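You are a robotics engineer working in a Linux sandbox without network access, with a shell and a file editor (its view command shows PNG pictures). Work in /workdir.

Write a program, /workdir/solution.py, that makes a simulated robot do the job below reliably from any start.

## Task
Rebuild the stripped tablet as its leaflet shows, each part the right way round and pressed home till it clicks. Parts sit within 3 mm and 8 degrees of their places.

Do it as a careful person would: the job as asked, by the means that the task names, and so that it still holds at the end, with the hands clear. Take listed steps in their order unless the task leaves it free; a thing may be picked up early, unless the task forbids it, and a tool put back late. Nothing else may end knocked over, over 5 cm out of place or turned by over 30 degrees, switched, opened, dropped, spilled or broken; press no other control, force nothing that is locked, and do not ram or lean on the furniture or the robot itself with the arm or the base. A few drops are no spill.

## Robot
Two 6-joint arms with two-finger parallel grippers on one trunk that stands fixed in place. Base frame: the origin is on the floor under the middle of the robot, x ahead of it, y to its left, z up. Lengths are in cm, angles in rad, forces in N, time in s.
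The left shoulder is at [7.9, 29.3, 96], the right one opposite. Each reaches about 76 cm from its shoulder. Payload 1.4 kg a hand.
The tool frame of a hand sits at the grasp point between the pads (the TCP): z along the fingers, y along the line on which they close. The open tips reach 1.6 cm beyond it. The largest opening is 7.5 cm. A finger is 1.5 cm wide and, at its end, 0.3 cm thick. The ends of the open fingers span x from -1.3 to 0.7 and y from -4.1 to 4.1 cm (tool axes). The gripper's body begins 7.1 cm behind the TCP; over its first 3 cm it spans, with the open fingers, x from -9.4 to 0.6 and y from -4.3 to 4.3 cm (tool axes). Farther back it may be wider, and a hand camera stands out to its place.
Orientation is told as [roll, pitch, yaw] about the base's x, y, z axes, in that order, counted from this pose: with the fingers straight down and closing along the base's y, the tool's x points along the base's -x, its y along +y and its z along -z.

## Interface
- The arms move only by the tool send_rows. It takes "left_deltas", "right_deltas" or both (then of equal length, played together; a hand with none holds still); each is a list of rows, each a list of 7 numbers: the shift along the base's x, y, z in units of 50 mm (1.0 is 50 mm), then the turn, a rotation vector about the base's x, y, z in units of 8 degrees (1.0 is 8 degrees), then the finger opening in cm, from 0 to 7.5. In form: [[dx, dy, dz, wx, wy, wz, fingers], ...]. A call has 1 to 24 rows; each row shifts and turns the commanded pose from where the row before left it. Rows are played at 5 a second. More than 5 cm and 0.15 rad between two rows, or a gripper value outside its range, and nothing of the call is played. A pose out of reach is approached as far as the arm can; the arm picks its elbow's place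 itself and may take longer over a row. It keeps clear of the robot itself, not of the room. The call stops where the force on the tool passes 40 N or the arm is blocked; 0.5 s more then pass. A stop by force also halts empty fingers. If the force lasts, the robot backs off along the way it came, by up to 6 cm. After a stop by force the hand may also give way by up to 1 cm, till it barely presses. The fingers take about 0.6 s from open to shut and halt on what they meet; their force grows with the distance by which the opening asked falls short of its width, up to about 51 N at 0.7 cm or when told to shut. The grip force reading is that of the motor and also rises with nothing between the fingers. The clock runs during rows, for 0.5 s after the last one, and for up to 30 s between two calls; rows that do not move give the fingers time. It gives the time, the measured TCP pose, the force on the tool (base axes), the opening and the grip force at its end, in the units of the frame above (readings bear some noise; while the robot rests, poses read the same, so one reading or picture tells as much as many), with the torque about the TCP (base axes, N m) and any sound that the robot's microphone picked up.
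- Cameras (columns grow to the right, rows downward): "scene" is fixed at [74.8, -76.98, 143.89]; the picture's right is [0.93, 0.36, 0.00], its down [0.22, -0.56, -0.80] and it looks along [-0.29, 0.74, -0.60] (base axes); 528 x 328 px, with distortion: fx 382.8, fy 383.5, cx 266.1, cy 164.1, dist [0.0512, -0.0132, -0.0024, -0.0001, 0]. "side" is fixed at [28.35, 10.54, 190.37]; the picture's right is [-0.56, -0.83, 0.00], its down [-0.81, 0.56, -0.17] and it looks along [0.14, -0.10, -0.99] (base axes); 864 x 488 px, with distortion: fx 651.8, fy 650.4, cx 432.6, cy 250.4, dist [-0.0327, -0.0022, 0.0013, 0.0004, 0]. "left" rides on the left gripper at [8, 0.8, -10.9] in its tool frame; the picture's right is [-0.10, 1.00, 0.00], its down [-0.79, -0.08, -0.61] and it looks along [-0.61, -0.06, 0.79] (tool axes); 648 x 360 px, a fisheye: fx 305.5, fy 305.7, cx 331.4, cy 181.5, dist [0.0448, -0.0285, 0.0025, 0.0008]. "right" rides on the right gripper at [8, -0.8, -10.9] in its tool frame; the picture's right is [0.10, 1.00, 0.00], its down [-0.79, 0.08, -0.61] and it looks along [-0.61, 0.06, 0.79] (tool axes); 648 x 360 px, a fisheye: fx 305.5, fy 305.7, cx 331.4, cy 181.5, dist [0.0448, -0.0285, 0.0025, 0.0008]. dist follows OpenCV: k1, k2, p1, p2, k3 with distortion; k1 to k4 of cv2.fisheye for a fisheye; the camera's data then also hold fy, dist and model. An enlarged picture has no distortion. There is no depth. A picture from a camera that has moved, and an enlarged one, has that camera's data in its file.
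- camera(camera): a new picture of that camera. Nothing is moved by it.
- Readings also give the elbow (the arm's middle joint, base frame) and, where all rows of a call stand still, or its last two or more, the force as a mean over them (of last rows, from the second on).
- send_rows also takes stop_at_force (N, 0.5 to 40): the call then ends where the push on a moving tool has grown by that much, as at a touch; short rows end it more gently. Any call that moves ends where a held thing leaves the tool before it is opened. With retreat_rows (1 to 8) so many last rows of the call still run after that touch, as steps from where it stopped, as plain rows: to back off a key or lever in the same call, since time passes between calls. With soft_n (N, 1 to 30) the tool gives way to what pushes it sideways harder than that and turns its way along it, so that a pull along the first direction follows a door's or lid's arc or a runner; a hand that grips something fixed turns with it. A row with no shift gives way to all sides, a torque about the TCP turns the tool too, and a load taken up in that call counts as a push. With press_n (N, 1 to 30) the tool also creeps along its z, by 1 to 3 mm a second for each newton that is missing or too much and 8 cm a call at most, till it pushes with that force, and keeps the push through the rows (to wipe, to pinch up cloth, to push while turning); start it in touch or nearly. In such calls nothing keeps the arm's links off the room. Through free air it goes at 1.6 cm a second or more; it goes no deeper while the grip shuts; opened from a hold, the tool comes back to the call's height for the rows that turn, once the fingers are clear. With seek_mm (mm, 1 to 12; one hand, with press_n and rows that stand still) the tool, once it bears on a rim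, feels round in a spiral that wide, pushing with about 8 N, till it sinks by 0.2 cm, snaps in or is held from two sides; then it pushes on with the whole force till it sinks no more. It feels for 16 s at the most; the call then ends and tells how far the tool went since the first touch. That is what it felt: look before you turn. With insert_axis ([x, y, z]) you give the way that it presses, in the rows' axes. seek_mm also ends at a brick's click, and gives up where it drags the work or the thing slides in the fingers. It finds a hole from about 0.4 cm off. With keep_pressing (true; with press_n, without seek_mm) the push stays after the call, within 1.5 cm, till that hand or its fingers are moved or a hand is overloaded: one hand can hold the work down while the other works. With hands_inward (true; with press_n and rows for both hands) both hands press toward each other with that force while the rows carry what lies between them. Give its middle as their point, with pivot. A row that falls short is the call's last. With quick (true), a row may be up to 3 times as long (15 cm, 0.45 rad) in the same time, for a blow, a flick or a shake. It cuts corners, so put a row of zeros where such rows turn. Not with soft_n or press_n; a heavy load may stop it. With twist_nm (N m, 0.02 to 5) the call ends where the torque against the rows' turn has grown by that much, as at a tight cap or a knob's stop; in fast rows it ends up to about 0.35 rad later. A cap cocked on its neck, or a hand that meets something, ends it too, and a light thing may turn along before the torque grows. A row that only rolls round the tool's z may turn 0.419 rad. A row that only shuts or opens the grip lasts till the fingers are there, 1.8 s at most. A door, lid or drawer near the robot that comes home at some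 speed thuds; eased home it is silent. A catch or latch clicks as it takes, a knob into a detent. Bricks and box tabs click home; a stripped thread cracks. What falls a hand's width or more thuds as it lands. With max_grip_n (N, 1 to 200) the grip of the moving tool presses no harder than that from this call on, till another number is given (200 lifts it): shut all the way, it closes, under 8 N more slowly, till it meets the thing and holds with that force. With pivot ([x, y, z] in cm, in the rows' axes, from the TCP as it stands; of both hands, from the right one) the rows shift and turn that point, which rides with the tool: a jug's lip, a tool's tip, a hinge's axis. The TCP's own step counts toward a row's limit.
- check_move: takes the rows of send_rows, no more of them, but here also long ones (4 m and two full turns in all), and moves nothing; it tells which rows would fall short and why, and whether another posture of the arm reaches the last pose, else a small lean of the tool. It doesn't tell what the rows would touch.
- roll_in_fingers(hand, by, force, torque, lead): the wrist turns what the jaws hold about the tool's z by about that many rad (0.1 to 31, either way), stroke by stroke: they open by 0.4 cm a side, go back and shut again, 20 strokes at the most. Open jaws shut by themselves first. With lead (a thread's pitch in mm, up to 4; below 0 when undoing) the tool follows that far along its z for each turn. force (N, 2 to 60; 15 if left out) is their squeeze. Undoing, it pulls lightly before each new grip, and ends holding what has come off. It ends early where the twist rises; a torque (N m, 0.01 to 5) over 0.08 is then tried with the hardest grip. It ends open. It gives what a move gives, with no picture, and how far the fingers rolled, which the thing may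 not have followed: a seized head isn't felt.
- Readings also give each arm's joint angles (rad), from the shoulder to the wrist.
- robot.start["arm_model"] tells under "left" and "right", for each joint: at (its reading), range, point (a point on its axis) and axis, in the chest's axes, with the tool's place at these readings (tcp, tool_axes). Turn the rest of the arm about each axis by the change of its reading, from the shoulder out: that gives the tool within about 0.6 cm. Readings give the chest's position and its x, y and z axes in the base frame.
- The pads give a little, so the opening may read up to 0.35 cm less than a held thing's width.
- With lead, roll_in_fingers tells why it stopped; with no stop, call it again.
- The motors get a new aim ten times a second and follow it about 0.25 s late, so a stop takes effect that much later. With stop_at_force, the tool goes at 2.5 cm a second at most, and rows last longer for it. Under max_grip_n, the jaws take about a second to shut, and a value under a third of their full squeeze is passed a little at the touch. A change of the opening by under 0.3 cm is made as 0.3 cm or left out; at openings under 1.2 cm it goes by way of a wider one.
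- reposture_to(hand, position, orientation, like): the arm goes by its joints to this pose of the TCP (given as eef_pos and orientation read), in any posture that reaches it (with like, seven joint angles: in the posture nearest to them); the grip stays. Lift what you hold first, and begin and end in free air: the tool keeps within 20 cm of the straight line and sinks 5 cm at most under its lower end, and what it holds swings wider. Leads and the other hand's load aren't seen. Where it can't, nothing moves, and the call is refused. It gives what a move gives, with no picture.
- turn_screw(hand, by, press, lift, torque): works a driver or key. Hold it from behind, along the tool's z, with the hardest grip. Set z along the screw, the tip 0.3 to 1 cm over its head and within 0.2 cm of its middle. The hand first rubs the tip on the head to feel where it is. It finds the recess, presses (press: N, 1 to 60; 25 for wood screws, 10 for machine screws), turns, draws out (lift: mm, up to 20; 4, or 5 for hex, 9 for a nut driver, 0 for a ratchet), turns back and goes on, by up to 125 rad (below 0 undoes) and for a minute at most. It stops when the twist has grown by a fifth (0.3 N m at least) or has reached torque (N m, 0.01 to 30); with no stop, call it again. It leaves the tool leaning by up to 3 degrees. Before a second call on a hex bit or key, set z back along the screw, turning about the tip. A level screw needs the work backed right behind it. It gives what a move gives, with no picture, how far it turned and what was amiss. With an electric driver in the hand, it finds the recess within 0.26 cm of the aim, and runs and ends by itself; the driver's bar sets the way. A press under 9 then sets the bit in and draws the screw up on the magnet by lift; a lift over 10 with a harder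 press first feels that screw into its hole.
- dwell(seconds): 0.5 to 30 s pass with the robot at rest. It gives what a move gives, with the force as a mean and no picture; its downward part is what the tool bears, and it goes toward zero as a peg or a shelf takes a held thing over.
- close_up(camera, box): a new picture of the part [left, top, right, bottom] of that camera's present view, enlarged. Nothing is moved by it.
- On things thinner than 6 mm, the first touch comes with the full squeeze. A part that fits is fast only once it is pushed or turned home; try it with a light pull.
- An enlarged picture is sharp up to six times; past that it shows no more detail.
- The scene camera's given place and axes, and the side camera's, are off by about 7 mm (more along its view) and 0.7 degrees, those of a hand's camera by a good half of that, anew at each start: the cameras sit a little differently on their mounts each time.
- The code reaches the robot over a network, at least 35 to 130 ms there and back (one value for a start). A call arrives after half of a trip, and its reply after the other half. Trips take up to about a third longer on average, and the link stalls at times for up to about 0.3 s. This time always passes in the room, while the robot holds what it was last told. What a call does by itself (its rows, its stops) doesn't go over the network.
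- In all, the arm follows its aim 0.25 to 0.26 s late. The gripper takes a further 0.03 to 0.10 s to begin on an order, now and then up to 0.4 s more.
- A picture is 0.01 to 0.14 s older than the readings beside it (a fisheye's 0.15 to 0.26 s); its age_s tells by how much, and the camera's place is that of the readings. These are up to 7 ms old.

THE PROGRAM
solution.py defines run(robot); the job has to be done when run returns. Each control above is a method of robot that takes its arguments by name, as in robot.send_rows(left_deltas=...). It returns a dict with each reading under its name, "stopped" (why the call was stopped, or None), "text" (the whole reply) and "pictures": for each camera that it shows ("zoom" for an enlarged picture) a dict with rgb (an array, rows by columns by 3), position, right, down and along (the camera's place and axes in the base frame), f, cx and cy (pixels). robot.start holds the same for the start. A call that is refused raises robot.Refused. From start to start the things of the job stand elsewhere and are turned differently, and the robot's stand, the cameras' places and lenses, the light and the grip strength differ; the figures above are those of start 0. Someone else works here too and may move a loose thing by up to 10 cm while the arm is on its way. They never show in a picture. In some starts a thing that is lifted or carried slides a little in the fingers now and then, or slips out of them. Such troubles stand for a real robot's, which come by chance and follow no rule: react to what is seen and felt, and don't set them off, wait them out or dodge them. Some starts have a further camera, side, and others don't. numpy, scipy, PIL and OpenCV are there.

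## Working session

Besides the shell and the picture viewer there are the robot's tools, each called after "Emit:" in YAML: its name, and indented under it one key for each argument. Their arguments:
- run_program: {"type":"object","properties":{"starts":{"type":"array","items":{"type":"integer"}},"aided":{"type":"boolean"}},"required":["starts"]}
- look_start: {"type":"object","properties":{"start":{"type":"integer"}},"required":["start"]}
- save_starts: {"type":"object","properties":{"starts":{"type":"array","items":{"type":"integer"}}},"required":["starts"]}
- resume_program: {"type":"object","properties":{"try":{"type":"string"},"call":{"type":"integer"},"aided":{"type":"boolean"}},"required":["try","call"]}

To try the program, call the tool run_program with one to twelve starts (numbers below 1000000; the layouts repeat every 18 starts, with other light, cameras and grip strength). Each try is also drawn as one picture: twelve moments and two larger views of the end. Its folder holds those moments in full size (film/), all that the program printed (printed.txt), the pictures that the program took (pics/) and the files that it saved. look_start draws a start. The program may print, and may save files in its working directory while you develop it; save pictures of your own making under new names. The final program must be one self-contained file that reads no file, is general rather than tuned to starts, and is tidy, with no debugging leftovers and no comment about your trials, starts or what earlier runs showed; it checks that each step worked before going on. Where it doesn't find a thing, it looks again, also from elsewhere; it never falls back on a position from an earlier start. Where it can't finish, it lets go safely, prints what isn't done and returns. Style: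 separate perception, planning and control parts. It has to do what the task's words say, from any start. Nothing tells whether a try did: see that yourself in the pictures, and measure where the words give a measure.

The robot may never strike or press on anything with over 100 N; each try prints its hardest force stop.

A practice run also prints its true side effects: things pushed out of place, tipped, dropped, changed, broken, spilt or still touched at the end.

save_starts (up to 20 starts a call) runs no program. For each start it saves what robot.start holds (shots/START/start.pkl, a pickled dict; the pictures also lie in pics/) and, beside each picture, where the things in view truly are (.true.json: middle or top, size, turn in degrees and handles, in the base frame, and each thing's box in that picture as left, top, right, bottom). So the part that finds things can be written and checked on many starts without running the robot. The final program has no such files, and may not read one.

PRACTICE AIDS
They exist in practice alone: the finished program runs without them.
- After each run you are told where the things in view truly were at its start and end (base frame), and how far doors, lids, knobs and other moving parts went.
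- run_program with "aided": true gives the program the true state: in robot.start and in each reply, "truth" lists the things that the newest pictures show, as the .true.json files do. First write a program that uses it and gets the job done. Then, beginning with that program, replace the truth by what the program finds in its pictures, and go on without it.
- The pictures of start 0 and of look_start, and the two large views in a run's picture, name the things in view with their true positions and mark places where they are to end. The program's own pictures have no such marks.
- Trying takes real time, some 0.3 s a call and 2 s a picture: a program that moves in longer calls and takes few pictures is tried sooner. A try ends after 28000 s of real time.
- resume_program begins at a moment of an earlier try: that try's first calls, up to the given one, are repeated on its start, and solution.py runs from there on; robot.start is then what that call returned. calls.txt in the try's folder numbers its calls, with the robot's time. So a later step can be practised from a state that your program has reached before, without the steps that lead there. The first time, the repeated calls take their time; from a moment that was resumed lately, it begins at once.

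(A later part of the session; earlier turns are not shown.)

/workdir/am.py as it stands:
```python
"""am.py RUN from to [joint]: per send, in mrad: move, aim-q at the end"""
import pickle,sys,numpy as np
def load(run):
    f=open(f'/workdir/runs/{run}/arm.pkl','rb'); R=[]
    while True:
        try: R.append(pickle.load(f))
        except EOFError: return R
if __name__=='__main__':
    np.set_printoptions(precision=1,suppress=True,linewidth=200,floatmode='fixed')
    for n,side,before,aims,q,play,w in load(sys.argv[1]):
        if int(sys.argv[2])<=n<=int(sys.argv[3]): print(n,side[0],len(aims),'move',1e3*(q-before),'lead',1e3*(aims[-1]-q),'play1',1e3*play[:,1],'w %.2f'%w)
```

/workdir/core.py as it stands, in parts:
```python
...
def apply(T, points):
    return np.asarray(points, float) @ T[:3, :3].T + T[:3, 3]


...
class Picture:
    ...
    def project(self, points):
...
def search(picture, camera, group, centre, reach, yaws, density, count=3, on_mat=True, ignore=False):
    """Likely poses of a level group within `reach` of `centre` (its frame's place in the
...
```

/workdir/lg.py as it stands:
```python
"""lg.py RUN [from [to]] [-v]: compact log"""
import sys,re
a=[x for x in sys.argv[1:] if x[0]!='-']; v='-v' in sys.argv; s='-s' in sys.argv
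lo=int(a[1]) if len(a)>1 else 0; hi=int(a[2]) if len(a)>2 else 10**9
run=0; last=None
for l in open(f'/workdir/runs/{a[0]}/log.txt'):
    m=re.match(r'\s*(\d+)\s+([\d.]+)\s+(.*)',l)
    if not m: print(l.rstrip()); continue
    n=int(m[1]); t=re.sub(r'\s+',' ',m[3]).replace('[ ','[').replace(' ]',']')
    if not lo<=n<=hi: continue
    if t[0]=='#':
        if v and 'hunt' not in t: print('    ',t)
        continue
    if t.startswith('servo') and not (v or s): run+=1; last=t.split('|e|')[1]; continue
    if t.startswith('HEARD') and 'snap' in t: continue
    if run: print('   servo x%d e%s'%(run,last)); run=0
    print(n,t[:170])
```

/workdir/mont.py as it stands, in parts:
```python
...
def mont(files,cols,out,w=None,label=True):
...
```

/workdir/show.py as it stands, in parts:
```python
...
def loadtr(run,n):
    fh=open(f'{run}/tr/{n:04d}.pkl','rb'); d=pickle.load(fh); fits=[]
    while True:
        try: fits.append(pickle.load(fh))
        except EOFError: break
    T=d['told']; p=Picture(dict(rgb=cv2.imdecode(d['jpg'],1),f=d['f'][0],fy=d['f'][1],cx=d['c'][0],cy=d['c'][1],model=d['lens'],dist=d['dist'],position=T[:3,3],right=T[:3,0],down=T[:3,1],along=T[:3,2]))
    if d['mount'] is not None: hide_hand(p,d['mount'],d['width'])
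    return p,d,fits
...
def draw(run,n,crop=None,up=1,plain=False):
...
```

```bash
cd /workdir; cat > t50.py <<'E'
from am import load
import numpy as np,sys
np.set_printoptions(precision=0,suppress=True,linewidth=220)
for spec in sys.argv[1:]:
    run,n=spec.split('@'); n=int(n); print(spec)
    for k,side,before,aims,q,play,w in load(run):
        if n-9<=k<=n-2: print(k,side[0],len(aims),'dq',1000*(q-before),'aim-q',1000*(aims[-1]-q),'a0-b',1000*(aims[0]-before),'play',1000*play[0,1:4],1000*play[1,1:4],'el %.2f'%q[2])
E
python t50.py 031_start39@309 031_start51@136 031_start40@225
```

```text
031_start39@309
300 r 2 dq [ 0. -8. 13. -7.  0.  2.] aim-q [ -3.   4. -12.   6.  -2.  -2.] a0-b [ -3.  -4.   1. -43.  25.  27.] play [27. 14. 19.] [35. 12. 20.] el 0.83
302 r 5 dq [ 0.  7. 12. -4. -1. -1.] aim-q [ -3.  37. -11.   4.  -0.   1.] a0-b [-3. 32.  1. -1. -1. -0.] play [27. 14. 19.] [35. 12. 20.] el 0.82
303 r 1 dq [ 0. -1. -2.  1.  1.  1.] aim-q [-3. -3.  3. -2. -2. -2.] a0-b [-3. -4.  1. -1. -1. -0.] play [27. 14. 19.] [35. 12. 20.] el 0.82
305 r 1 dq [ 0. -6. -2.  2. -0.  0.] aim-q [-3.  2.  3. -3. -1. -0.] a0-b [-3. -4.  1. -1. -1. -0.] play [27. 14. 19.] [35. 12. 20.] el 0.81
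306 r 1 dq [ 0. -2.  4. -2. -0.  0.] aim-q [-3.  4. -1. -1. -1. -1.] a0-b [-3.  2.  3. -3. -1. -0.] play [27. 14. 19.] [35. 12. 20.] el 0.81
307 r 6 dq [  0. -21.   4.  -3.  -1.   0.] aim-q [ -3. -41.  -3.   3.  -1.  -0.] a0-b [ -3. -41.   1.  -1.  -1.  -0.] play [27. 14. 19.] [35. 12. 20.] el 0.81
031_start51@136
127 l 4 dq [ 0.  1.  1. -7.  2.  9.] aim-q [-1. -9. -6.  6. -3. -9.] a0-b [ -1.  -8.  -4. -32.  29.  38.] play [29.  9. 15.] [44. 17. 17.] el 0.75
129 l 4 dq [ 0. 14. -4.  2. -3.  1.] aim-q [-1. 28.  0. -3.  2. -1.] a0-b [-1. 33. -4. -1. -1.  0.] play [29.  9. 15.] [44. 17. 17.] el 0.75
130 l 1 dq [ 0. -4. -2.  1. -0. -0.] aim-q [-1. -4. -3. -2. -1.  0.] a0-b [-1. -8. -4. -1. -1.  0.] play [29.  9. 15.] [44. 17. 17.] el 0.75
132 l 1 dq [  0.   3. -15.   6.  -3.   1.] aim-q [ -1. -11.  11.  -7.   2.  -1.] a0-b [-1. -8. -4. -1. -1.  0.] play [29.  9. 15.] [44. 17. 17.] el 0.73
133 l 1 dq [ 0. -0. -1. -0.  0.  0.] aim-q [ -1. -10.  12.  -7.   2.  -1.] a0-b [ -1. -11.  11.  -7.   2.  -1.] play [29.  9. 15.] [44. 17. 17.] el 0.73
134 l 6 dq [  0. -30.  -9.  -0.   0.  -1.] aim-q [ -1. -41.   5.  -1.  -2.   1.] a0-b [ -1. -50.  -4.  -1.  -1.   0.] play [29.  9. 15.] [44. 17. 17.] el 0.72
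031_start40@225
216 l 6 dq [  0.  -3.   4. -15.  -2.   1.] aim-q [-1. -1. -6. 14.  1. -1.] a0-b [ -1.  -5.  -2. -41. -27.  -0.] play [31. 14. 17.] [40. 18. 18.] el 0.91
218 l 4 dq [ 0. 12. -4.  2.  0. -0.] aim-q [-1. 32.  2. -2. -1.  0.] a0-b [-1. 36. -2. -1. -1. -0.] play [31. 14. 17.] [40. 18. 18.] el 0.90
219 l 1 dq [ 0. -2. -9.  7. -0. -0.] aim-q [-1. -3.  7. -8. -0. -0.] a0-b [-1. -5. -2. -1. -1. -0.] play [31. 14. 17.] [40. 18. 18.] el 0.89
221 l 1 dq [  0.  -1. -15.   1.   1.  -0.] aim-q [-1. -3. 13. -1. -2.  0.] a0-b [-1. -5. -2. -1. -1. -0.] play [31. 14. 17.] [40. 18. 18.] el 0.87
222 l 1 dq [ 0. -0. -0. -0.  0. -0.] aim-q [-1. -3. 14. -1. -2.  0.] a0-b [-1. -3. 13. -1. -2.  0.] play [31. 14. 17.] [40. 18. 18.] el 0.87
223 l 6 dq [  0. -21.  -3.   2.  -0.  -0.] aim-q [ -1. -46.   1.  -3.  -1.   0.] a0-b [ -1. -46.  -2.  -1.  -1.  -0.] play [31. 14. 17.] [40. 18. 18.] el 0.87
```

```bash
cd /workdir; cat > t51.py <<'E'
from am import load
import numpy as np,sys,glob
np.set_printoptions(precision=1,suppress=True,linewidth=220)
R=[]
for d in sorted(glob.glob('runs/031*')):
    last={}
    for k,side,before,aims,q,play,w in load(d[5:]):
        p=last.get(side); last[side]=(k,aims[-1],w)
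        if p is None or len(aims)>1 or k-p[0]>2: continue
        R.append((q[2],*(1000*(aims[0]-p[1])[1:4]),*(1000*(q-before)[1:4]),1000*(aims[0]-before)[2],int(d[-2:]),q[1],q[3],q[4],side=='left'))
R=np.array(R); ch=np.abs(R[:,1:4]).max(1)
for lo,hi in ((0,.7),(.7,.8),(.8,.9),(.9,1),(1,1.2),(1.2,1.6),(1.6,3)):
    s='elbow %.1f-%.1f '%(lo,hi)
    for a,b in ((0,.01),(.01,20),(20,200)):
        m=(R[:,0]>=lo)&(R[:,0]<hi)&(ch>=a)&(ch<b)&(np.abs(R[:,7])<16); e=np.abs(R[m,5])
        s+=' | chg<%g n=%3d rms %.1f >7: %2.0f%%'%(b,m.sum(),np.sqrt((e**2).mean()) if m.any() else 0,100*(e>7).mean() if m.any() else 0)
    print(s)
for r in np.unique(R[:,8]):
    m=(R[:,8]==r)&(R[:,0]<1.05)&(ch>0.01); print(int(r),m.sum(),'%.0f%%'%(100*(np.abs(R[m,5])>7).mean()) if m.any() else '',end='; ')
m=(R[:,0]<1.05)&(ch>0.01)
print(); print('corr',np.corrcoef(R[m][:,[5,1,2,3,4,6]].T)[0]*10)
E
python t51.py
```

```text
elbow 0.0-0.7  | chg<0.01 n=  5 rms 5.4 >7: 20% | chg<20 n= 12 rms 9.6 >7: 42% | chg<200 n= 64 rms 16.0 >7: 42%
elbow 0.7-0.8  | chg<0.01 n= 30 rms 4.4 >7: 13% | chg<20 n= 25 rms 10.1 >7: 36% | chg<200 n=108 rms 5.0 >7: 16%
elbow 0.8-0.9  | chg<0.01 n= 76 rms 2.7 >7:  3% | chg<20 n= 54 rms 8.5 >7: 33% | chg<200 n=286 rms 3.2 >7:  5%
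elbow 0.9-1.0  | chg<0.01 n= 78 rms 2.0 >7:  3% | chg<20 n= 38 rms 5.2 >7: 26% | chg<200 n=272 rms 2.6 >7:  3%
elbow 1.0-1.2  | chg<0.01 n=112 rms 1.8 >7:  1% | chg<20 n= 36 rms 5.9 >7: 19% | chg<200 n=366 rms 1.8 >7:  1%
elbow 1.2-1.6  | chg<0.01 n=182 rms 1.2 >7:  0% | chg<20 n= 55 rms 4.2 >7: 11% | chg<200 n=445 rms 1.0 >7:  0%
elbow 1.6-3.0  | chg<0.01 n=252 rms 1.0 >7:  0% | chg<20 n= 94 rms 2.2 >7:  0% | chg<200 n=532 rms 0.8 >7:  0%
38 99 15%; 39 87 3%; 40 103 8%; 41 78 3%; 43 69 10%; 46 116 26%; 47 165 12%; 48 32 3%; 49 121 14%; 50 33 6%; 51 92 9%; 52 18 0%; 
corr [10.   1.9  1.5 -0.9 -6.3 -8.8]
```

```bash
cd /workdir; f(){ python lg.py "$@" | cut -c1-150 | sed 's/the commanded pose is now the measured one//; s/(hand on something outside)//' | grep -v "servo x\|STOPPED\|CHECKP"; }; awk '$1>=900 && $1<=930' runs/031_start50/log.txt | grep -v "#\|servo" | cut -c1-140; echo; f 031_start50 600 680; echo;  f 031_start49 1484 1600 | grep -v watch; echo; f 031_start38 58 240
```

```text
 908 1138.7    HEARD heard: snap
 910 1139.5    landed [ 0.026 -0.034 -0.01  -0.005 -0.002 -0.001] gap -0.01 drop 0.04
 912 1141.5    HEARD heard: pop
 916 1145.6    lies [ 0.033  0.032  0.     0.     0.    -0.005]
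 926 1159.5    HEARD heard: snap
 930 1163.4    DONE motor [-0.014  0.017  0.     0.     0.    -0.004] 
 930 1163.4 CHECKPOINT 930 == fit headphone socket pics 300 real 1434s cpu 118s
 930 1163.4    route left cost 0.3 + 0.2 pitch 10 at [-0.4   0.    0.17] w 1.0 open 1.5 3.0 final tilt 0.00

600 DONE heat sink [0.006 0.019 0. 0. 0. 0.016] 
600 route right cost 3.1 + 0.6 pitch 28 at [-0. -4.509 0.] w 1.4 open 1.9 3.4 final tilt 0.00
617 closed w 1.10 tips at [0.001 -4.332 0.085]
623 SETBACK out of reach
623 route right cost 0.0 + 0.1 pitch 28 at [0.002 -4.334 0.09] w 1.2 open 1.8 None [0. -1.2 0.02 0. 0. 1.571] tilt 0.00
634 landed [0.032 0.003 0.439 0.002 -0.005 -0.004] gap 0.42 drop 0.00
637 landed [0.034 0.004 0.407 0.004 -0.005 -0.004] gap 0.38 drop 0.00
640 landed [0.043 0.013 0.402 0.005 -0.005 -0.004] gap 0.37 drop 0.00
645 SETBACK the ribbon is not where it was
654 found ribbon 0.85 [36.378 17.33 74.901] yaw -1 tilt 1
654 route left cost 0.3 + 0.0 pitch 10 at [-0. -0.4 0.] w 1.4 open 1.9 3.4 final tilt 0.00
667 closed w 1.10 tips at [-0.005 -0.353 0.064]

1484 DONE battery [0.004 0.018 0. 0. 0. 0.] TRUE tablet battery [45.6, -0.5, 74.9] yaw -90.0 tilt 0 z [74.6, 75.2]
1484 route left cost 0.6 + 0.2 pitch 20 at [0. 0.25 1.9] w 2.4 open 2.9 4.359999999999999 [-28.739 -0.804 0.07 -0. -0. -1.722] tilt 0.00
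1490 SETBACK the cover is not where it was
1496 found cover 0.94 [63.212 37.593 74.123] yaw 92 tilt 0
1496 route left cost 1.9 + 0.2 pitch 20 at [0. 0.25 1.9] w 2.4 open 2.9 4.359999999999999 [-28.739 -0.804 0.07 -0. -0. -1.722] tilt 0.00
1499 SETBACK the cover is not where it was
1505 found cover 0.92 [63.22 37.589 74.125] yaw 92 tilt 0
1505 route left cost 3.4 + 0.2 pitch 20 at [0. 0.25 1.9] w 2.4 open 2.9 4.359999999999999 [-28.739 -0.804 0.07 -0. -0. -1.722] tilt 0.00
1508 SETBACK the cover is not where it was
1511 JUMP [-0.864 0.104 -0.363 0.002 -0.042 -0.] doubt 0.14
1516 found cover 0.93 [63.213 37.588 74.144] yaw 92 tilt 0
1516 haul 1.2 against 5.3 [-2.298 -1.928 0.]
1516 slide cover left spot [-10.7 6.7 0.99] shift [-2.298 -1.928 0.] pitch 10
1526 went [-2.707 -1.906 -0.082] hand turned [-0.005 0.017 0.006] lag [0.024 0.01 0.04 0.025 -0.03 0.022]
1531 dragged to [61.798 36.325 74.206] yaw 91 tilt 1
1531 route left cost 0.8 + 0.2 pitch 20 at [0. 1.295 1.9] w 2.4 open 2.9 4.359999999999999 [-28.739 -0.804 0.07 -0. -0. -1.722] tilt 0.00
1546 closed w 2.35 tips at [0.024 1.22 1.856]
1558 landed [0.36 -0.098 0.21 0.006 -0.026 0.] gap -0.15 drop 0.00
1563 lies [-0.071 -0.132 0.087 -0.001 -0.003 0.004]
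1563 route left cost 0.3 + 0.1 pitch 10 at [-0. -0.4 1.9] w 2.4 open 2.9 4.359999999999999 final tilt 0.00
1582 closed w 2.35 tips at [-0. -0.463 1.802]

58 found battery 0.81 [69.132 -0.544 74.631] yaw 61 tilt 3
58 == clear battery [43.92 -16.276 74.269]
58 route right cost 0.0 + 0.2 pitch 10 at [-0. -0.4 0.24] w 5.6 open 6.1 7.5 [17. -13. -0.35 0. 0. 1.571] tilt 0.00
70 closed w 5.54 tips at [-0.001 -0.57 0.2]
83 landed [-0.222 -0.15 0.067 0.024 0.004 0.002] gap -0.04 drop 0.00
87 lies [-0.151 -0.069 -0.087 0.056 -0.004 0.004]
87 == clear battery [69.132 -0.544 74.631]
87 haul 5.3 against inf [-15. 0. 0.]
87 slide battery right spot [-1.5 2.9 0.64] shift [-15. 0. 0.] pitch 40
99 went [-15.989 -0.607 -1.146] hand turned [-0.022 0.036 -0.009] lag [0.018 0.014 0.036 0.112 0.009 -0.011]
100 went [-15.998 -0.552 -1.126] hand turned [-0.02 0.034 -0.01] lag [0.016 0.01 0.016 0.097 -0.001 -0.019]
101 went [-15.998 -0.501 -1.096] hand turned [-0.019 0.035 -0.009] lag [0.013 0.006 -0.003 0.08 -0.01 -0.027]
106 SETBACK the battery is not where it was
109 JUMP [-5.391 -1.171 2.354 0.036 -0.002 0.086] doubt 0.21
111 JUMP [-5.331 -1.217 2.346 0.037 0. 0.083] doubt 0.21
120 found battery 0.83 [59.936 -1.256 74.632] yaw 38 tilt 1
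120 haul 2.8 against 5.4 [-8.457 3.078 0.]
120 route left cost 5.4 + 0.2 pitch 34 at [0. 3.291 0.24] w 5.6 open 6.1 7.5 [-17.88 -5.445 -0.35 0. 0. 1.48] tilt 0.00
137 closed w 5.52 tips at [0.019 3.355 0.315]
151 landed [-0.372 0.067 0.022 -0.004 0.005 -0.004] gap -0.01 drop 0.00
155 lies [-0.371 0.122 0. 0. 0. -0.005]
155 shell at [0.313 -5.958 0. 0. 0. 0.091]
155 slide shell right spot [0. -3. 0.02] shift [-3.04 0.335 0.] pitch 10
168 went [-3.095 0.027 -0.053] hand turned [0.001 0.009 -0.011] lag [0.034 0.042 0.056 0.098 -0.006 -0.001]
172 SETBACK the shell or a tray has moved
172 shell at [0.078 -8.166 0. 0. 0. 0.085]
172 route right cost 2.5 + 4.7 pitch 10 at [2.925 0. 0.045] w 4.0 open 4.5 6.0 final tilt 0.10
200 SETBACK the main board is not where it was
206 found main board 0.78 [57.578 -26.987 75.318] yaw -105 tilt 0
206 route right cost 2.7 + 4.8 pitch 20 at [-0.85 0. 0.205] w 4.0 open 4.5 6.0 final tilt 0.10
219 closed w 3.94 tips at [-0.869 0.003 -0.007]
232 landed [0.015 -0.037 0.105 -0.005 0.006 -0.] gap 0.08 drop 0.21
238 lies [-0.005 0.038 0. 0. 0. 0.027]
```

```bash
cd /workdir; python lg.py 031_start49 1484 1510 -v | grep "#" | tr '\n' ';' | tr -s ' '; echo; python lg.py 031_start38 172 206 -v | cut -c1-100 | tr '\n' ';' | tr -s ' '; echo; python lg.py 031_start50 617 646 -v | grep "#" | tr '\n' ';' | tr -s ' '
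```

```text
 #417 sight 0.83 2013; #417 measure battery 0.94 594; #418 sight 0.00 0; #418 measure cover 0.06 36; #418 measure cover 0.06 36; #419 sight 0.26 69; #420 sight 0.98 255; #421 sight 0.00 0; #421 measure cover 0.07 45; #421 measure cover 0.12 79; #422 sight 0.26 68; #423 sight 0.98 255; #424 sight 0.00 0; #424 measure cover 0.05 35; #424 measure cover 0.04 28;
 #47 sight 0.94 1527;172 SETBACK the shell or a tray has moved;172 shell at [0.078 -8.166 0. 0. 0. 0.085];172 CHECKPOINT 172 == fit main board pics 67 real 353s cpu 59s;172 route right cost 2.5 + 4.7 pitch 10 at [2.925 0. 0.045] w 4.0 open 4.5 6.0 final tilt 0.10; #48 sight 0.92 924; #48 measure main board 0.97 770; #49 sight 0.86 526; #49 measure main board 0.91 757;177 servo [0.061 0.382 -0.006 -0.021 0.003] z 0.04 |e| 2.0; #50 sight 0.87 469; #50 measure main board 0.94 778;179 servo [0.03 -0.221 -0.004 -0.007 0.001] z 0.86 |e| 1.1; #51 sight 0.86 337; #51 measure main board 0.92 746;182 servo [0.03 -0.481 -0.003 -0.002 0.001] z 0.16 |e| 2.4; #52 sight 0.85 434; #52 measure main board 0.93 759;184 servo [0.005 -0.292 -0.003 -0.011 -0.004] z 0.62 |e| 1.5; #53 sight 0.84 271; #53 measure main board 0.90 735;189 servo [0.001 -0.408 -0.002 -0.006 -0.005] z -0.58 |e| 2.0; #54 sight 0.85 284; #54 measure main board 0.90 729;192 servo [0.002 -0.36 -0.002 -0.005 -0.005] z -0.32 |e| 1.8; #55 sight 0.84 319; #55 measure main board 0.90 745;194 servo [0.007 0.032 -0.004 -0.013 -0.007] z -0.48 |e| 0.4; #56 sight 0.87 484; #56 measure main board 0.94 747;198 servo [0.017 -0.052 -0.003 0.003 -0.005] z 1.81 |e| 0.3; #57 sight 0.04 22; #57 measure main board 0.08 62; #57 measure main board 0.09 70;200 SETBACK the main board is not where it was; #58 sight 0.78 1146; #59 sight 0.77 1083;206 found main board 0.78 [57.578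 -26.987 75.318] yaw -105 tilt 0;206 route right cost 2.7 + 4.8 pitch 20 at [-0.85 0. 0.205] w 4.0 open 4.5 6.0 final tilt 0.10;
 #190 sight 0.98 675; #190 measure ribbon 0.95 113; #191 sight 0.87 2584; #191 measure ribbon 0.93 96; #192 sight 0.91 3005; #192 measure ribbon 0.92 110; #193 sight 0.91 2732; #193 measure ribbon 0.86 102; #194 sight 0.90 2759; #194 measure ribbon 0.84 100; #195 sight 0.91 2747; #195 measure ribbon 0.86 102; #196 sight 0.91 2742; #196 measure ribbon 0.86 102; #197 sight 0.90 2742; #197 measure ribbon 0.86 101; #198 sight 0.90 2801; #198 measure ribbon 0.56 174; #198 measure ribbon 0.61 186;
```

```bash
cd /workdir; python - <<'E'
from show import *
ims=[draw('runs/031_start49',n) for n in (418,420,421)]+[draw('runs/031_start38',n) for n in (56,57)]+[draw('runs/031_start50',198)]
mont(ims,3,'v/a.png',440)
E
```

```text
(no output)
```

View /workdir/v/a.png

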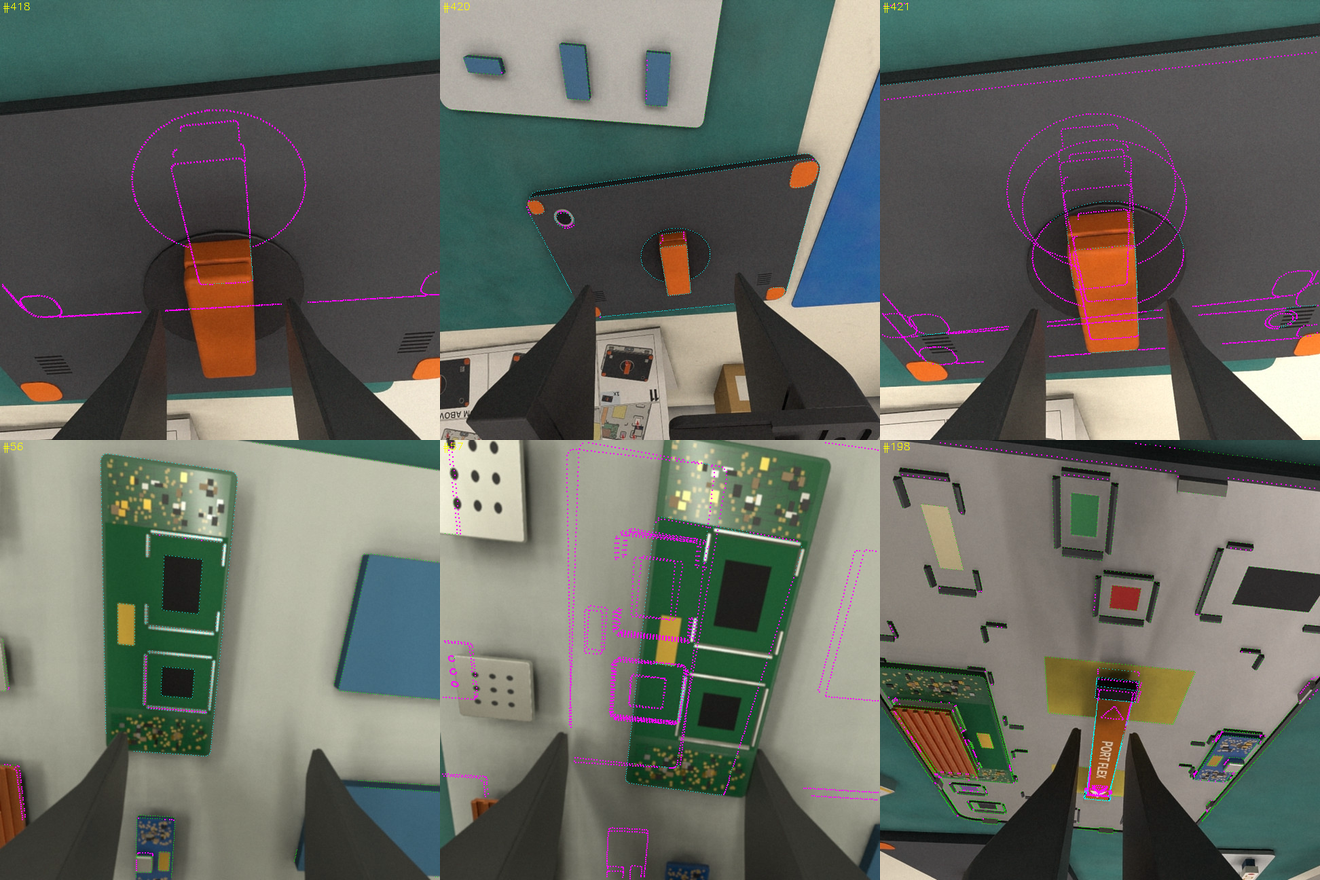

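```bash
cd /workdir; python - <<'E'
from show import *
import re
ims=[]
for run in ('031_start43','031_start41'):
    ns=sorted({int(m[1]) for l in open(f'runs/{run}/log.txt') for m in [re.search(r'#(\d+) measure motor',l)] if m})
    for n in (ns[1],ns[3],ns[-2],ns[-1]):
        p,d,fits=loadtr('runs/'+run,n); T=[f for f in fits if f[0]=='measure motor'][-1][1][0][1]
        u,v=p.project(apply(T,[[0,0,.3]]))[0].astype(int)
        ims.append(cv2.resize(p.rgb[max(0,v-55):v+55,max(0,u-55):u+55].astype(np.uint8),(330,330),interpolation=cv2.INTER_CUBIC))
mont(ims,4,'v/a.png',None)
E
ls v | head -50 | tr '\n' ' '
```

```text
a.png b.png c.png o1.txt o2.txt side0.png side1.png side2.png 
```

View /workdir/v/a.png

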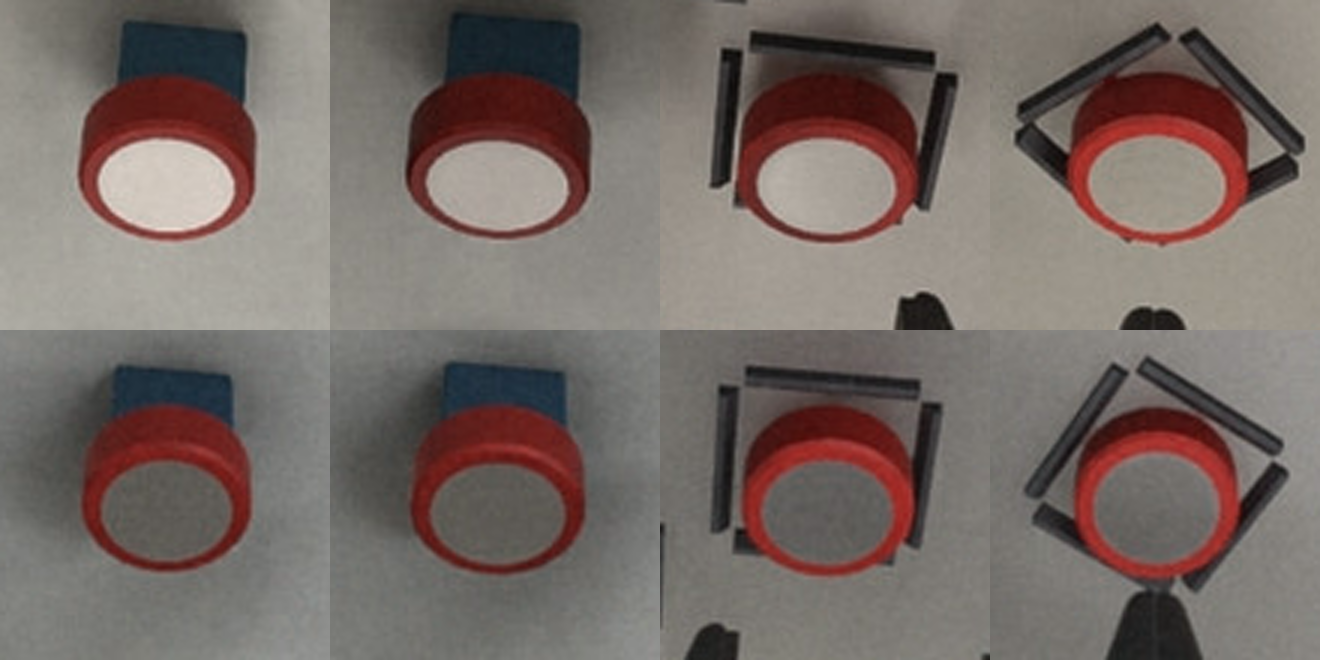

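```bash
cd /workdir && wc -l src/* && cat src/00_head.py src/10_catalogue.py
```

```text
   114 src/00_head.py
   283 src/10_catalogue.py
   479 src/20_vision.py
   294 src/25_scene.py
    87 src/30_kinematics.py
   325 src/35_planner.py
   217 src/40_arm.py
   427 src/50_skills.py
   394 src/60_job.py
  2620 total
"""Rebuild the stripped tablet in the order of its leaflet.

Layout of this file
  geometry    rigid transforms
  catalogue   shape, print and seat of every part, and the order of the leaflet
  perception  pictures, search and edge fitting of the catalogue's models
  planning    arm kinematics, choice of hand and grip
  control     friction-aware arm motion, looking, picking, placing, pressing
  job         the leaflet's steps with their checks and retries

Lengths are in cm, angles in rad, forces in N.
"""
import contextlib
import copy
import functools
import itertools
from collections import namedtuple

import cv2
import numpy as np
from scipy.linalg import block_diag, eigh
from scipy.spatial.transform import Rotation


# ============================================================================
# Geometry
# ============================================================================

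def pose(xyz=(0, 0, 0), rot=None):
    """A 4x4 transform from a position and a rotation matrix."""
    T = np.eye(4)
    T[:3, 3] = xyz
    if rot is not None:
        T[:3, :3] = rot
    return T


def turn(rotvec):
    return cv2.Rodrigues(np.asarray(rotvec, float))[0]


def rotvec(R):
    return Rotation.from_matrix(R[:3, :3]).as_rotvec()


def flat(x, y, z=0.0, yaw=0.0):
    """The pose of a thing that lies level."""
    return pose((x, y, z), turn((0, 0, yaw)))


def inv(T):
    return pose(-T[:3, :3].T @ T[:3, 3], T[:3, :3].T)


def apply(T, points):
    return np.asarray(points, float) @ T[:3, :3].T + T[:3, 3]


def step(xi):
    """A small motion (shift, rotation vector) as a transform."""
    return pose(xi[:3], turn(xi[3:]))


def unstep(T):
    return np.r_[T[:3, 3], rotvec(T)]


def wrap(angle):
    return (angle + np.pi) % (2 * np.pi) - np.pi


def yaw_of(T):
    return np.arctan2(T[1, 0] - T[0, 1], T[0, 0] + T[1, 1])


def tilt_of(T):
    return np.arccos(np.clip(T[2, 2], -1, 1))


def levelled(T, z=None):
    return flat(T[0, 3], T[1, 3], T[2, 3] if z is None else z, yaw_of(T))


def lifted(T, height):
    return flat(0, 0, height) @ T


def at_height(T, camera, z):
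    """A pose moved along a camera's line of sight to a height."""
    eye, ray = camera[:3, 3], T[:3, 3] - camera[:3, 3]
    return pose(eye + ray * (z - eye[2]) / ray[2], T[:3, :3])


def apart(A, B):
    """Distance between two poses as seen from above."""
    return np.linalg.norm(A[:2, 3] - B[:2, 3])


def angle_between(A, B):
    return np.arccos(np.clip((np.sum(A[:3, :3] * B[:3, :3]) - 1) / 2, -1, 1))


def unit(v):
    return v / np.maximum(np.linalg.norm(v, axis=-1, keepdims=True), 1e-9)


class Setback(Exception):
    """A step did not go as meant; the job takes stock and tries again."""
def TRACE(*args): pass  # DEV
def LOG(*args): pass  # DEV
def MOTION(*args): pass  # DEV
def REPORT(*args): pass  # DEV
def TRUTH(*args): pass  # DEV
def CHECKPOINT(*args): pass  # DEV

# ============================================================================
# Catalogue
# ============================================================================
# A model is a pile of upright prisms in painting order; a print is a prism of
# no height. Its frame lies at the middle of its underside, turned as in the
# leaflet: x to the right, y towards the main board's end, z up.

Block = namedtuple("Block", "outline foot z0 z1 colour shiny")

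BLACK, DARK, SILVER, WHITE = (35, 35, 37), (66, 66, 70), (190, 190, 190), (215, 212, 208)
GOLD, ORANGE, RED, YELLOW = (200, 170, 75), (195, 100, 35), (180, 50, 48), (195, 170, 55)
GREEN, BLUE, PURPLE, COPPER = (55, 125, 72), (55, 92, 150), (118, 68, 145), (190, 108, 55)
GREY, WALL, MAT, BENCH = (165, 165, 165), (46, 46, 48), (52, 98, 94), (195, 190, 170)

WALL_TOP = 0.125        # height of the guide walls round a seat


def rounded(x, y, w, h, r=0.0):
    """Anticlockwise outline of a rectangle with rounded corners."""
    if r == 0:
        return np.array([(x + w / 2, y + h / 2), (x - w / 2, y + h / 2),
                         (x - w / 2, y - h / 2), (x + w / 2, y - h / 2)])
    rx, ry = min(r, w / 2), min(r, h / 2)
    count = 3 if r < 0.2 else 5 if r < 1.5 else 10
    points = []
    for k, (sx, sy) in enumerate(((1, 1), (-1, 1), (-1, -1), (1, -1))):
        for a in np.linspace(k, k + 1, count) * np.pi / 2:
            points.append((x + sx * (w / 2 - rx) + rx * np.cos(a),
                           y + sy * (h / 2 - ry) + ry * np.sin(a)))
    points = np.array(points)
    return points[np.linalg.norm(points - np.roll(points, 1, 0), axis=1) > 1e-6]


def box(x, y, w, h, z0, z1, colour, r=0.0, shiny=False):
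    outline = rounded(x, y, w, h, r)
    return Block(outline, outline, z0, z1, colour, shiny)


def mark(x, y, w, h, z, colour, r=0.0, shiny=False):
    return box(x, y, w, h, z, z, colour, r, shiny)


def fence(x, y, w, h, z0, z1, bevel, colour):
    """The bevelled guide walls round a seat; long sides have only their ends walled."""
    walls, outer = [], 0.095 + bevel
    for side, (length, across, order) in itertools.product((-1, 1), ((w, h, 1), (h, w, -1))):
        for at, run in [(0, length)] if length < 2.4 else [(length / 2 - 0.3, 0.6), (0.3 - length / 2, 0.6)]:
            top, foot = (rounded(*np.add((x, y), (at, side * (across / 2 + outer - thick / 2))[::order]),
                                 *(run, thick)[::order]) for thick in (0.055, 0.055 + bevel))
            walls.append(Block(top, foot, z0, z1, colour, False))
    return walls


class Model:
    """Blocks, with points along their edges for fitting, and a skin and a relief for keeping clear."""

    CELL = 0.05

    def __init__(self, blocks, level=0.0):
        self.blocks = blocks
        self.level = level      # it is painted over whatever lies lower than this above its underside
        rows = []
        for index, b in enumerate(blocks):
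            for lower, (outline, z) in enumerate([(b.outline, b.z1), (b.foot, b.z0)][:1 + (b.z1 > b.z0)]):
                for start, end in zip(outline, np.roll(outline, -1, 0)):
                    length = np.linalg.norm(end - start)
                    count = max(1, int(length / 0.1))
                    at = start + np.outer((np.arange(count) + 0.5) / count, end - start)
                    rest = (z, *(end - start) / length, 0, index, lower)
                    rows.append(np.c_[at, np.tile(rest, (count, 1))])
        rows = np.vstack(rows)
        self.points, self.tangents = rows[:, :3], rows[:, 3:6]
        self.owner, self.lower = rows[:, 6].astype(int), rows[:, 7] > 0
        self.shiny = np.array([b.shiny for b in blocks])[self.owner]
        self.low, self.high = self.points.min(0), self.points.max(0)
        self.size = self.high - self.low
        self.radius = np.linalg.norm(self.points[:, :2], axis=1).max()
        self.middle = np.array([0, 0, self.high[2] / 2])
        self.corners = np.c_[rounded(0, 0, *self.size[:2]), np.zeros(4)]
        solid = np.array([b.z1 > b.z0 for b in blocks])[self.owner]
        centres = np.array([b.outline.mean(0) for b in blocks])[self.owner]
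        rim, inward = self.points[solid], np.c_[centres - self.points[:, :2], np.zeros(len(centres))][solid]
        self.skin = np.vstack([(rim + share * inward)[::stride] for share, stride in ((0, 2), (0.35, 3), (0.7, 5))])
        self.relief = np.full((self.size[1::-1] / self.CELL).astype(int) + 5, -9, np.float32)
        for b in blocks:
            cv2.fillConvexPoly(self.relief, self.cells(b.foot).astype(np.int32), b.z1)

    def underside(self):
        """The model without its print, turned over about its y axis."""
        return Model([b._replace(outline=b.foot[::-1] * (-1, 1), foot=b.outline[::-1] * (-1, 1), z0=-b.z1, z1=-b.z0)
                      for b in self.blocks[::-1] if b.z1 > b.z0], self.level)

    def cells(self, points):
        return np.round((points[:, :2] - self.low[:2]) / self.CELL).astype(int) + 2

    def height(self, points):
        """The top surface's height over each point; far below where there is none."""
        column, row = np.clip(self.cells(points), 0, np.array(self.relief.shape[::-1]) - 1).T
        return self.relief[row, column]


def main_board():
    top = 0.28
    return Model([box(0, 0, 9.2, 4.0, 0, 0.23, (50, 103, 62), 0.2),
                  mark(0, 0, 5.8, 3.8, top, (38, 92, 52)),
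                  mark(-1.39, 0.53, 1.63, 1.22, top, BLACK), mark(1.8, 0.57, 1.05, 1.15, top, BLACK),
                  mark(0, -1.25, 1.3, 0.55, top, GOLD),
                  *fence(-1.4, 0.6, 2.6, 2.2, top, 0.33, 0.04, SILVER),
                  *fence(1.8, 0.6, 1.8, 2.2, top, 0.33, 0.04, SILVER)])


def socket_board():
    return Model([box(0, 0, 4.4, 1.6, 0, 0.21, BLUE, 0.1), mark(0, 0.43, 1.02, 0.47, 0.22, GOLD),
                  box(0, -0.43, 0.85, 0.66, 0.21, 0.5, SILVER, 0.05, True)])


def shield_can(w):
    holes = [mark(i * w * 0.228, j * 0.5, w * 0.092, 0.2, 0.29, (55, 55, 60), 1.0)
             for i in (-1, 0, 1) for j in (-1, 0, 1)]
    return Model([box(0, 0, w - 0.02, 2.17, 0, 0.25, SILVER, 0.08, True), *holes])


def heat_sink():
    outer_fins = [box(0, side * 1.01, 5.54, 0.17, 0.14, 0.3, COPPER) for side in (-1, 1)]
    return Model([box(0, 0, 5.6, 2.2, 0, 0.14, COPPER, 0.08), *outer_fins])


def ribbon():
    top = 0.34
    corners = np.array([(0, 4.3), (-0.42, 3.45), (0.42, 3.45)])
    arrow = Block(corners, corners, top, top, WHITE, False)
    return Model([box(0, -5.0, 1.4, 0.7, 0, top, BLACK), box(0, 5.0, 1.4, 0.7, 0, top, DARK, 0, True),
                  box(0, 0, 1.2, 9.3, top - 0.03, top, (180, 100, 32)), arrow])


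def modem():
    return Model([box(0, 0, 2.2, 3.0, 0, 0.15, (45, 78, 135), 0.1),
                  box(0, 0.3, 2.1, 2.3, 0.15, 0.38, (145, 145, 145), 0.08, True),
                  mark(0, 0.29, 1.9, 2.0, 0.41, WHITE), mark(0.02, 0.02, 0.8, 0.88, 0.41, (85, 85, 85))])


def selfie_camera():
    return Model([box(0, 0, 1.1, 1.6, 0, 0.52, PURPLE, 0.1), mark(0, 0.2, 0.34, 0.34, 0.54, WHITE, 1.0),
                  mark(0, -0.58, 0.92, 0.36, 0.54, (175, 100, 65))])


def rear_camera():
    return Model([box(0, 0, 1.4, 1.9, 0, 0.7, BLACK, 0.1), mark(0, -0.72, 1.22, 0.36, 0.7, (185, 110, 68))])


def motor():
    return Model([box(0, 0, 1.3, 1.3, 0, 0.46, RED, 0.65), mark(0, 0, 1.0, 1.0, 0.47, SILVER, 0.5, True)])


def headphone_socket():
    return Model([box(0, 0, 1.6, 1.0, 0, 0.57, GREEN, 0.1), mark(0.48, 0, 0.42, 0.82, 0.59, GOLD, 0, True)])


def antenna():
    top, copper = 0.54, (175, 135, 65)
    trace = [(-1.15, 0.03, 0.11, 0.6), (-0.86, 0.27, 0.68, 0.11), (-0.56, 0, 0.11, 0.64),
             (-0.29, -0.27, 0.64, 0.11), (-0.02, 0, 0.11, 0.64), (0.26, 0.27, 0.66, 0.11)]
    return Model([box(0, 0, 2.8, 1.0, 0, top, (205, 200, 190), 0.1, True), mark(0.98, 0, 0.52, 0.52, top, RED, 0.26),
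                  *[mark(*t, top, copper) for t in trace]])


def speaker():
    top = 0.73
    slots = [mark(0, 0.19 + 0.232 * k, 1.1, 0.11, top, BLACK) for k in range(6)]
    return Model([box(0, 0, 2.0, 3.6, 0, 0.7, (45, 45, 45), 0.15), mark(0, 0.75, 1.55, 1.65, top, SILVER, 0.3),
                  *slots, mark(-0.36, -1.39, 0.37, 0.36, top, GOLD), mark(0.36, -1.39, 0.37, 0.36, top, GOLD)])


def battery():
    top = 0.64
    return Model([box(0, 0, 5.6, 8.4, 0, top, (185, 183, 182), 0.15, True),
                  mark(0, 3.94, 5.42, 0.33, top, YELLOW), mark(0, -3.94, 5.42, 0.33, top, YELLOW),
                  mark(0, 3.95, 1.6, 0.5, top, RED), mark(1.52, 2.62, 1.31, 1.31, top, (115, 113, 112))])


def cover():
    top = 0.88
    feet = [mark(sx * 10.78, sy * 6.8, 2.0, 2.0, 0.99, ORANGE, 0.7) for sx, sy in ((-1, -1), (1, -1), (1, 1))]
    posts = [box(0, sy * 2.62, 2.0, 0.8, 1.05, 2.38, ORANGE, 0.1) for sy in (-1, 1)]
    return Model([box(0, 0, 24, 16, 0, top, DARK, 1.2), *feet, mark(-11.13, 7.1, 1.2, 1.2, 0.99, ORANGE, 0.4),
                  mark(-9.2, 5.71, 1.7, 1.72, 1.02, SILVER, 0.85), mark(-9.2, 5.71, 1.3, 1.3, 1.04, BLACK, 0.65),
                  mark(0, 0, 6.86, 6.86, 0.99, (40, 40, 43), 3.42), *posts,
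                  box(0, 0, 2.36, 6.18, 2.38, 3.11, ORANGE, 0.2)], top)


MODELS = {
    "main board": main_board(), "socket board": socket_board(),
    "large can": shield_can(2.6), "small can": shield_can(1.8),
    "heat sink": heat_sink(), "ribbon": ribbon(), "modem": modem(),
    "selfie camera": selfie_camera(), "rear camera": rear_camera(),
    "motor": motor(), "headphone socket": headphone_socket(),
    "antenna": antenna(), "speaker": speaker(), "battery": battery(), "cover": cover(),
}

# Parts that look the same after this much of a turn.
SYMMETRY = {"large can": np.pi, "small can": np.pi, "heat sink": np.pi, "motor": 0.01}

# How a part is handled: the height of the fingertips above its underside,
# the size of what they close on, and where it is pressed home.
Handling = namedtuple("Handling", "tips size spots", defaults=(None, ((0, 0),)))
HANDLING = {
    "main board": Handling(-0.12), "socket board": Handling(-0.12, spots=((0, -0.4),)),
    "large can": Handling(-0.12), "small can": Handling(-0.12), "heat sink": Handling(-0.12),
    "ribbon": Handling(0.0, spots=((0, 0), (0, 5.0), (0, -5.0))),
    "modem": Handling(-0.06), "selfie camera": Handling(0.14), "rear camera": Handling(0.25),
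    "motor": Handling(0.0), "headphone socket": Handling(0.17), "antenna": Handling(0.15),
    "speaker": Handling(0.25), "battery": Handling(0.24),
    "cover": Handling(1.9, (2.36, 6.18), ((0, 0), (-8, -3), (8, 3))),
}

# The leaflet's steps in order: the kind of part, the middle of its underside
# in the shell (whose frame lies on its floor), and the colour that marks it.
# Those of ON_MAIN_BOARD follow that board's play in its own seat.
Seat = namedtuple("Seat", "kind at colour")
SEATS = [
    Seat("main board", (0, 5.4, 0), GREEN), Seat("socket board", (0, -6.6, 0), BLUE),
    Seat("large can", (-1.4, 6.0, 0.23), None), Seat("small can", (1.8, 6.0, 0.23), None),
    Seat("heat sink", (0, 6.0, 0.55), None),
    Seat("ribbon", (0, -1.05, 0.27), None),
    Seat("modem", (-9.4, 1.4, 0), WHITE), Seat("selfie camera", (-6.4, 6.2, 0), PURPLE),
    Seat("rear camera", (-9.2, 5.6, 0), BLACK),
    Seat("motor", (8.4, -1.0, 0), RED), Seat("headphone socket", (10.6, 0.2, 0), GREEN),
    Seat("antenna", (7.4, 6.6, 0), (205, 190, 145)), Seat("antenna", (9.6, 3.6, 0), (205, 190, 145)),
    Seat("speaker", (-9.2, -5.0, 0), BLACK), Seat("speaker", (9.2, -5.0, 0), BLACK),
    Seat("battery", (-4.0, -1.2, 0), YELLOW), Seat("battery", (4.0, -1.2, 0), YELLOW),
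    Seat("cover", (0, 0, 0.13), None),
]
ON_MAIN_BOARD = "large can", "small can", "heat sink"

PROUD = 0.11            # a part stands this far above its seat till it clicks
MAT_TOP = 74.2          # height of the work mat
MAT_THICKNESS = 0.2
MAT_MIDDLE, MAT_HALF = (0, 1), (44, 19)     # the mat's extent round the place where the shell is laid out
SHELL_FLOOR = 0.35      # the shell's floor above the mat
TRAY_FLOOR = 0.45       # a tray's floor above the mat
PEDESTAL = 0.72         # a part on its pedestal above the tray's floor


def shell():
    blocks = [box(0, 0, 24, 16, -SHELL_FLOOR, 0.13, WALL, 1.2), mark(0, 0, 23.56, 15.56, 0.02, GREY, 1.0)]
    for seat in SEATS:
        if seat.colour:
            (x, y, _), (w, h, _) = seat.at, MODELS[seat.kind].size
            blocks += [mark(x, y, 0.6 * w, 0.6 * h, 0, seat.colour), *fence(x, y, w, h, 0, WALL_TOP, 0.095, WALL)]
    for side in (-1, 1):        # the clips for the cover
        blocks += [box(side * 11.68, y, 0.2, 1.0, 0, 0.32, WALL) for y in (-2.18, 5.82)]
        blocks += [box(side * 5.54, y, 1.0, 0.2, 0, 0.32, WALL) for y in (-7.7, 7.67)]
    return Model(blocks, -9)


def tray(rows):
    """A tray's model and its pedestals as (kind, x, y); parts lie 3 cm apart in centred rows."""
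    sizes = [np.array([MODELS[kind].size[:2] for kind in row]) for row in rows]
    widths = [s[:, 0].sum() + 3 * (len(s) - 1) for s in sizes]
    depth = sum(s[:, 1].max() + 3 for s in sizes) - 3
    blocks, places = [box(0, 0, max(widths) + 1.6, depth + 1.6, -0.33, 0, GREY, 0.5)], []
    y = -depth / 2
    for row, size, width in zip(rows, sizes, widths):
        x, middle = -width / 2, y + size[:, 1].max() / 2
        for kind, (w, h) in zip(row, size):
            places.append((kind, x + w / 2, middle))
            foot = max(w - 1, 0.7 * w), max(h - 1, 0.7 * h)
            blocks.append(box(x + w / 2, middle, *foot, 0, PEDESTAL - 0.05, (58, 98, 138)))
            x += w + 3
        y += size[:, 1].max() + 3
    return Model(blocks, -9), places


MODELS["shell"] = shell()
TRAYS = {}
MODELS["large tray"], TRAYS["large tray"] = tray([
    ["large can", "small can", "heat sink", "modem"], ["main board", "socket board", "motor"],
    ["battery", "battery", "ribbon"]])
MODELS["small tray"], TRAYS["small tray"] = tray([
    ["rear camera", "selfie camera", "headphone socket", "antenna"], ["speaker", "speaker", "antenna"]])
```

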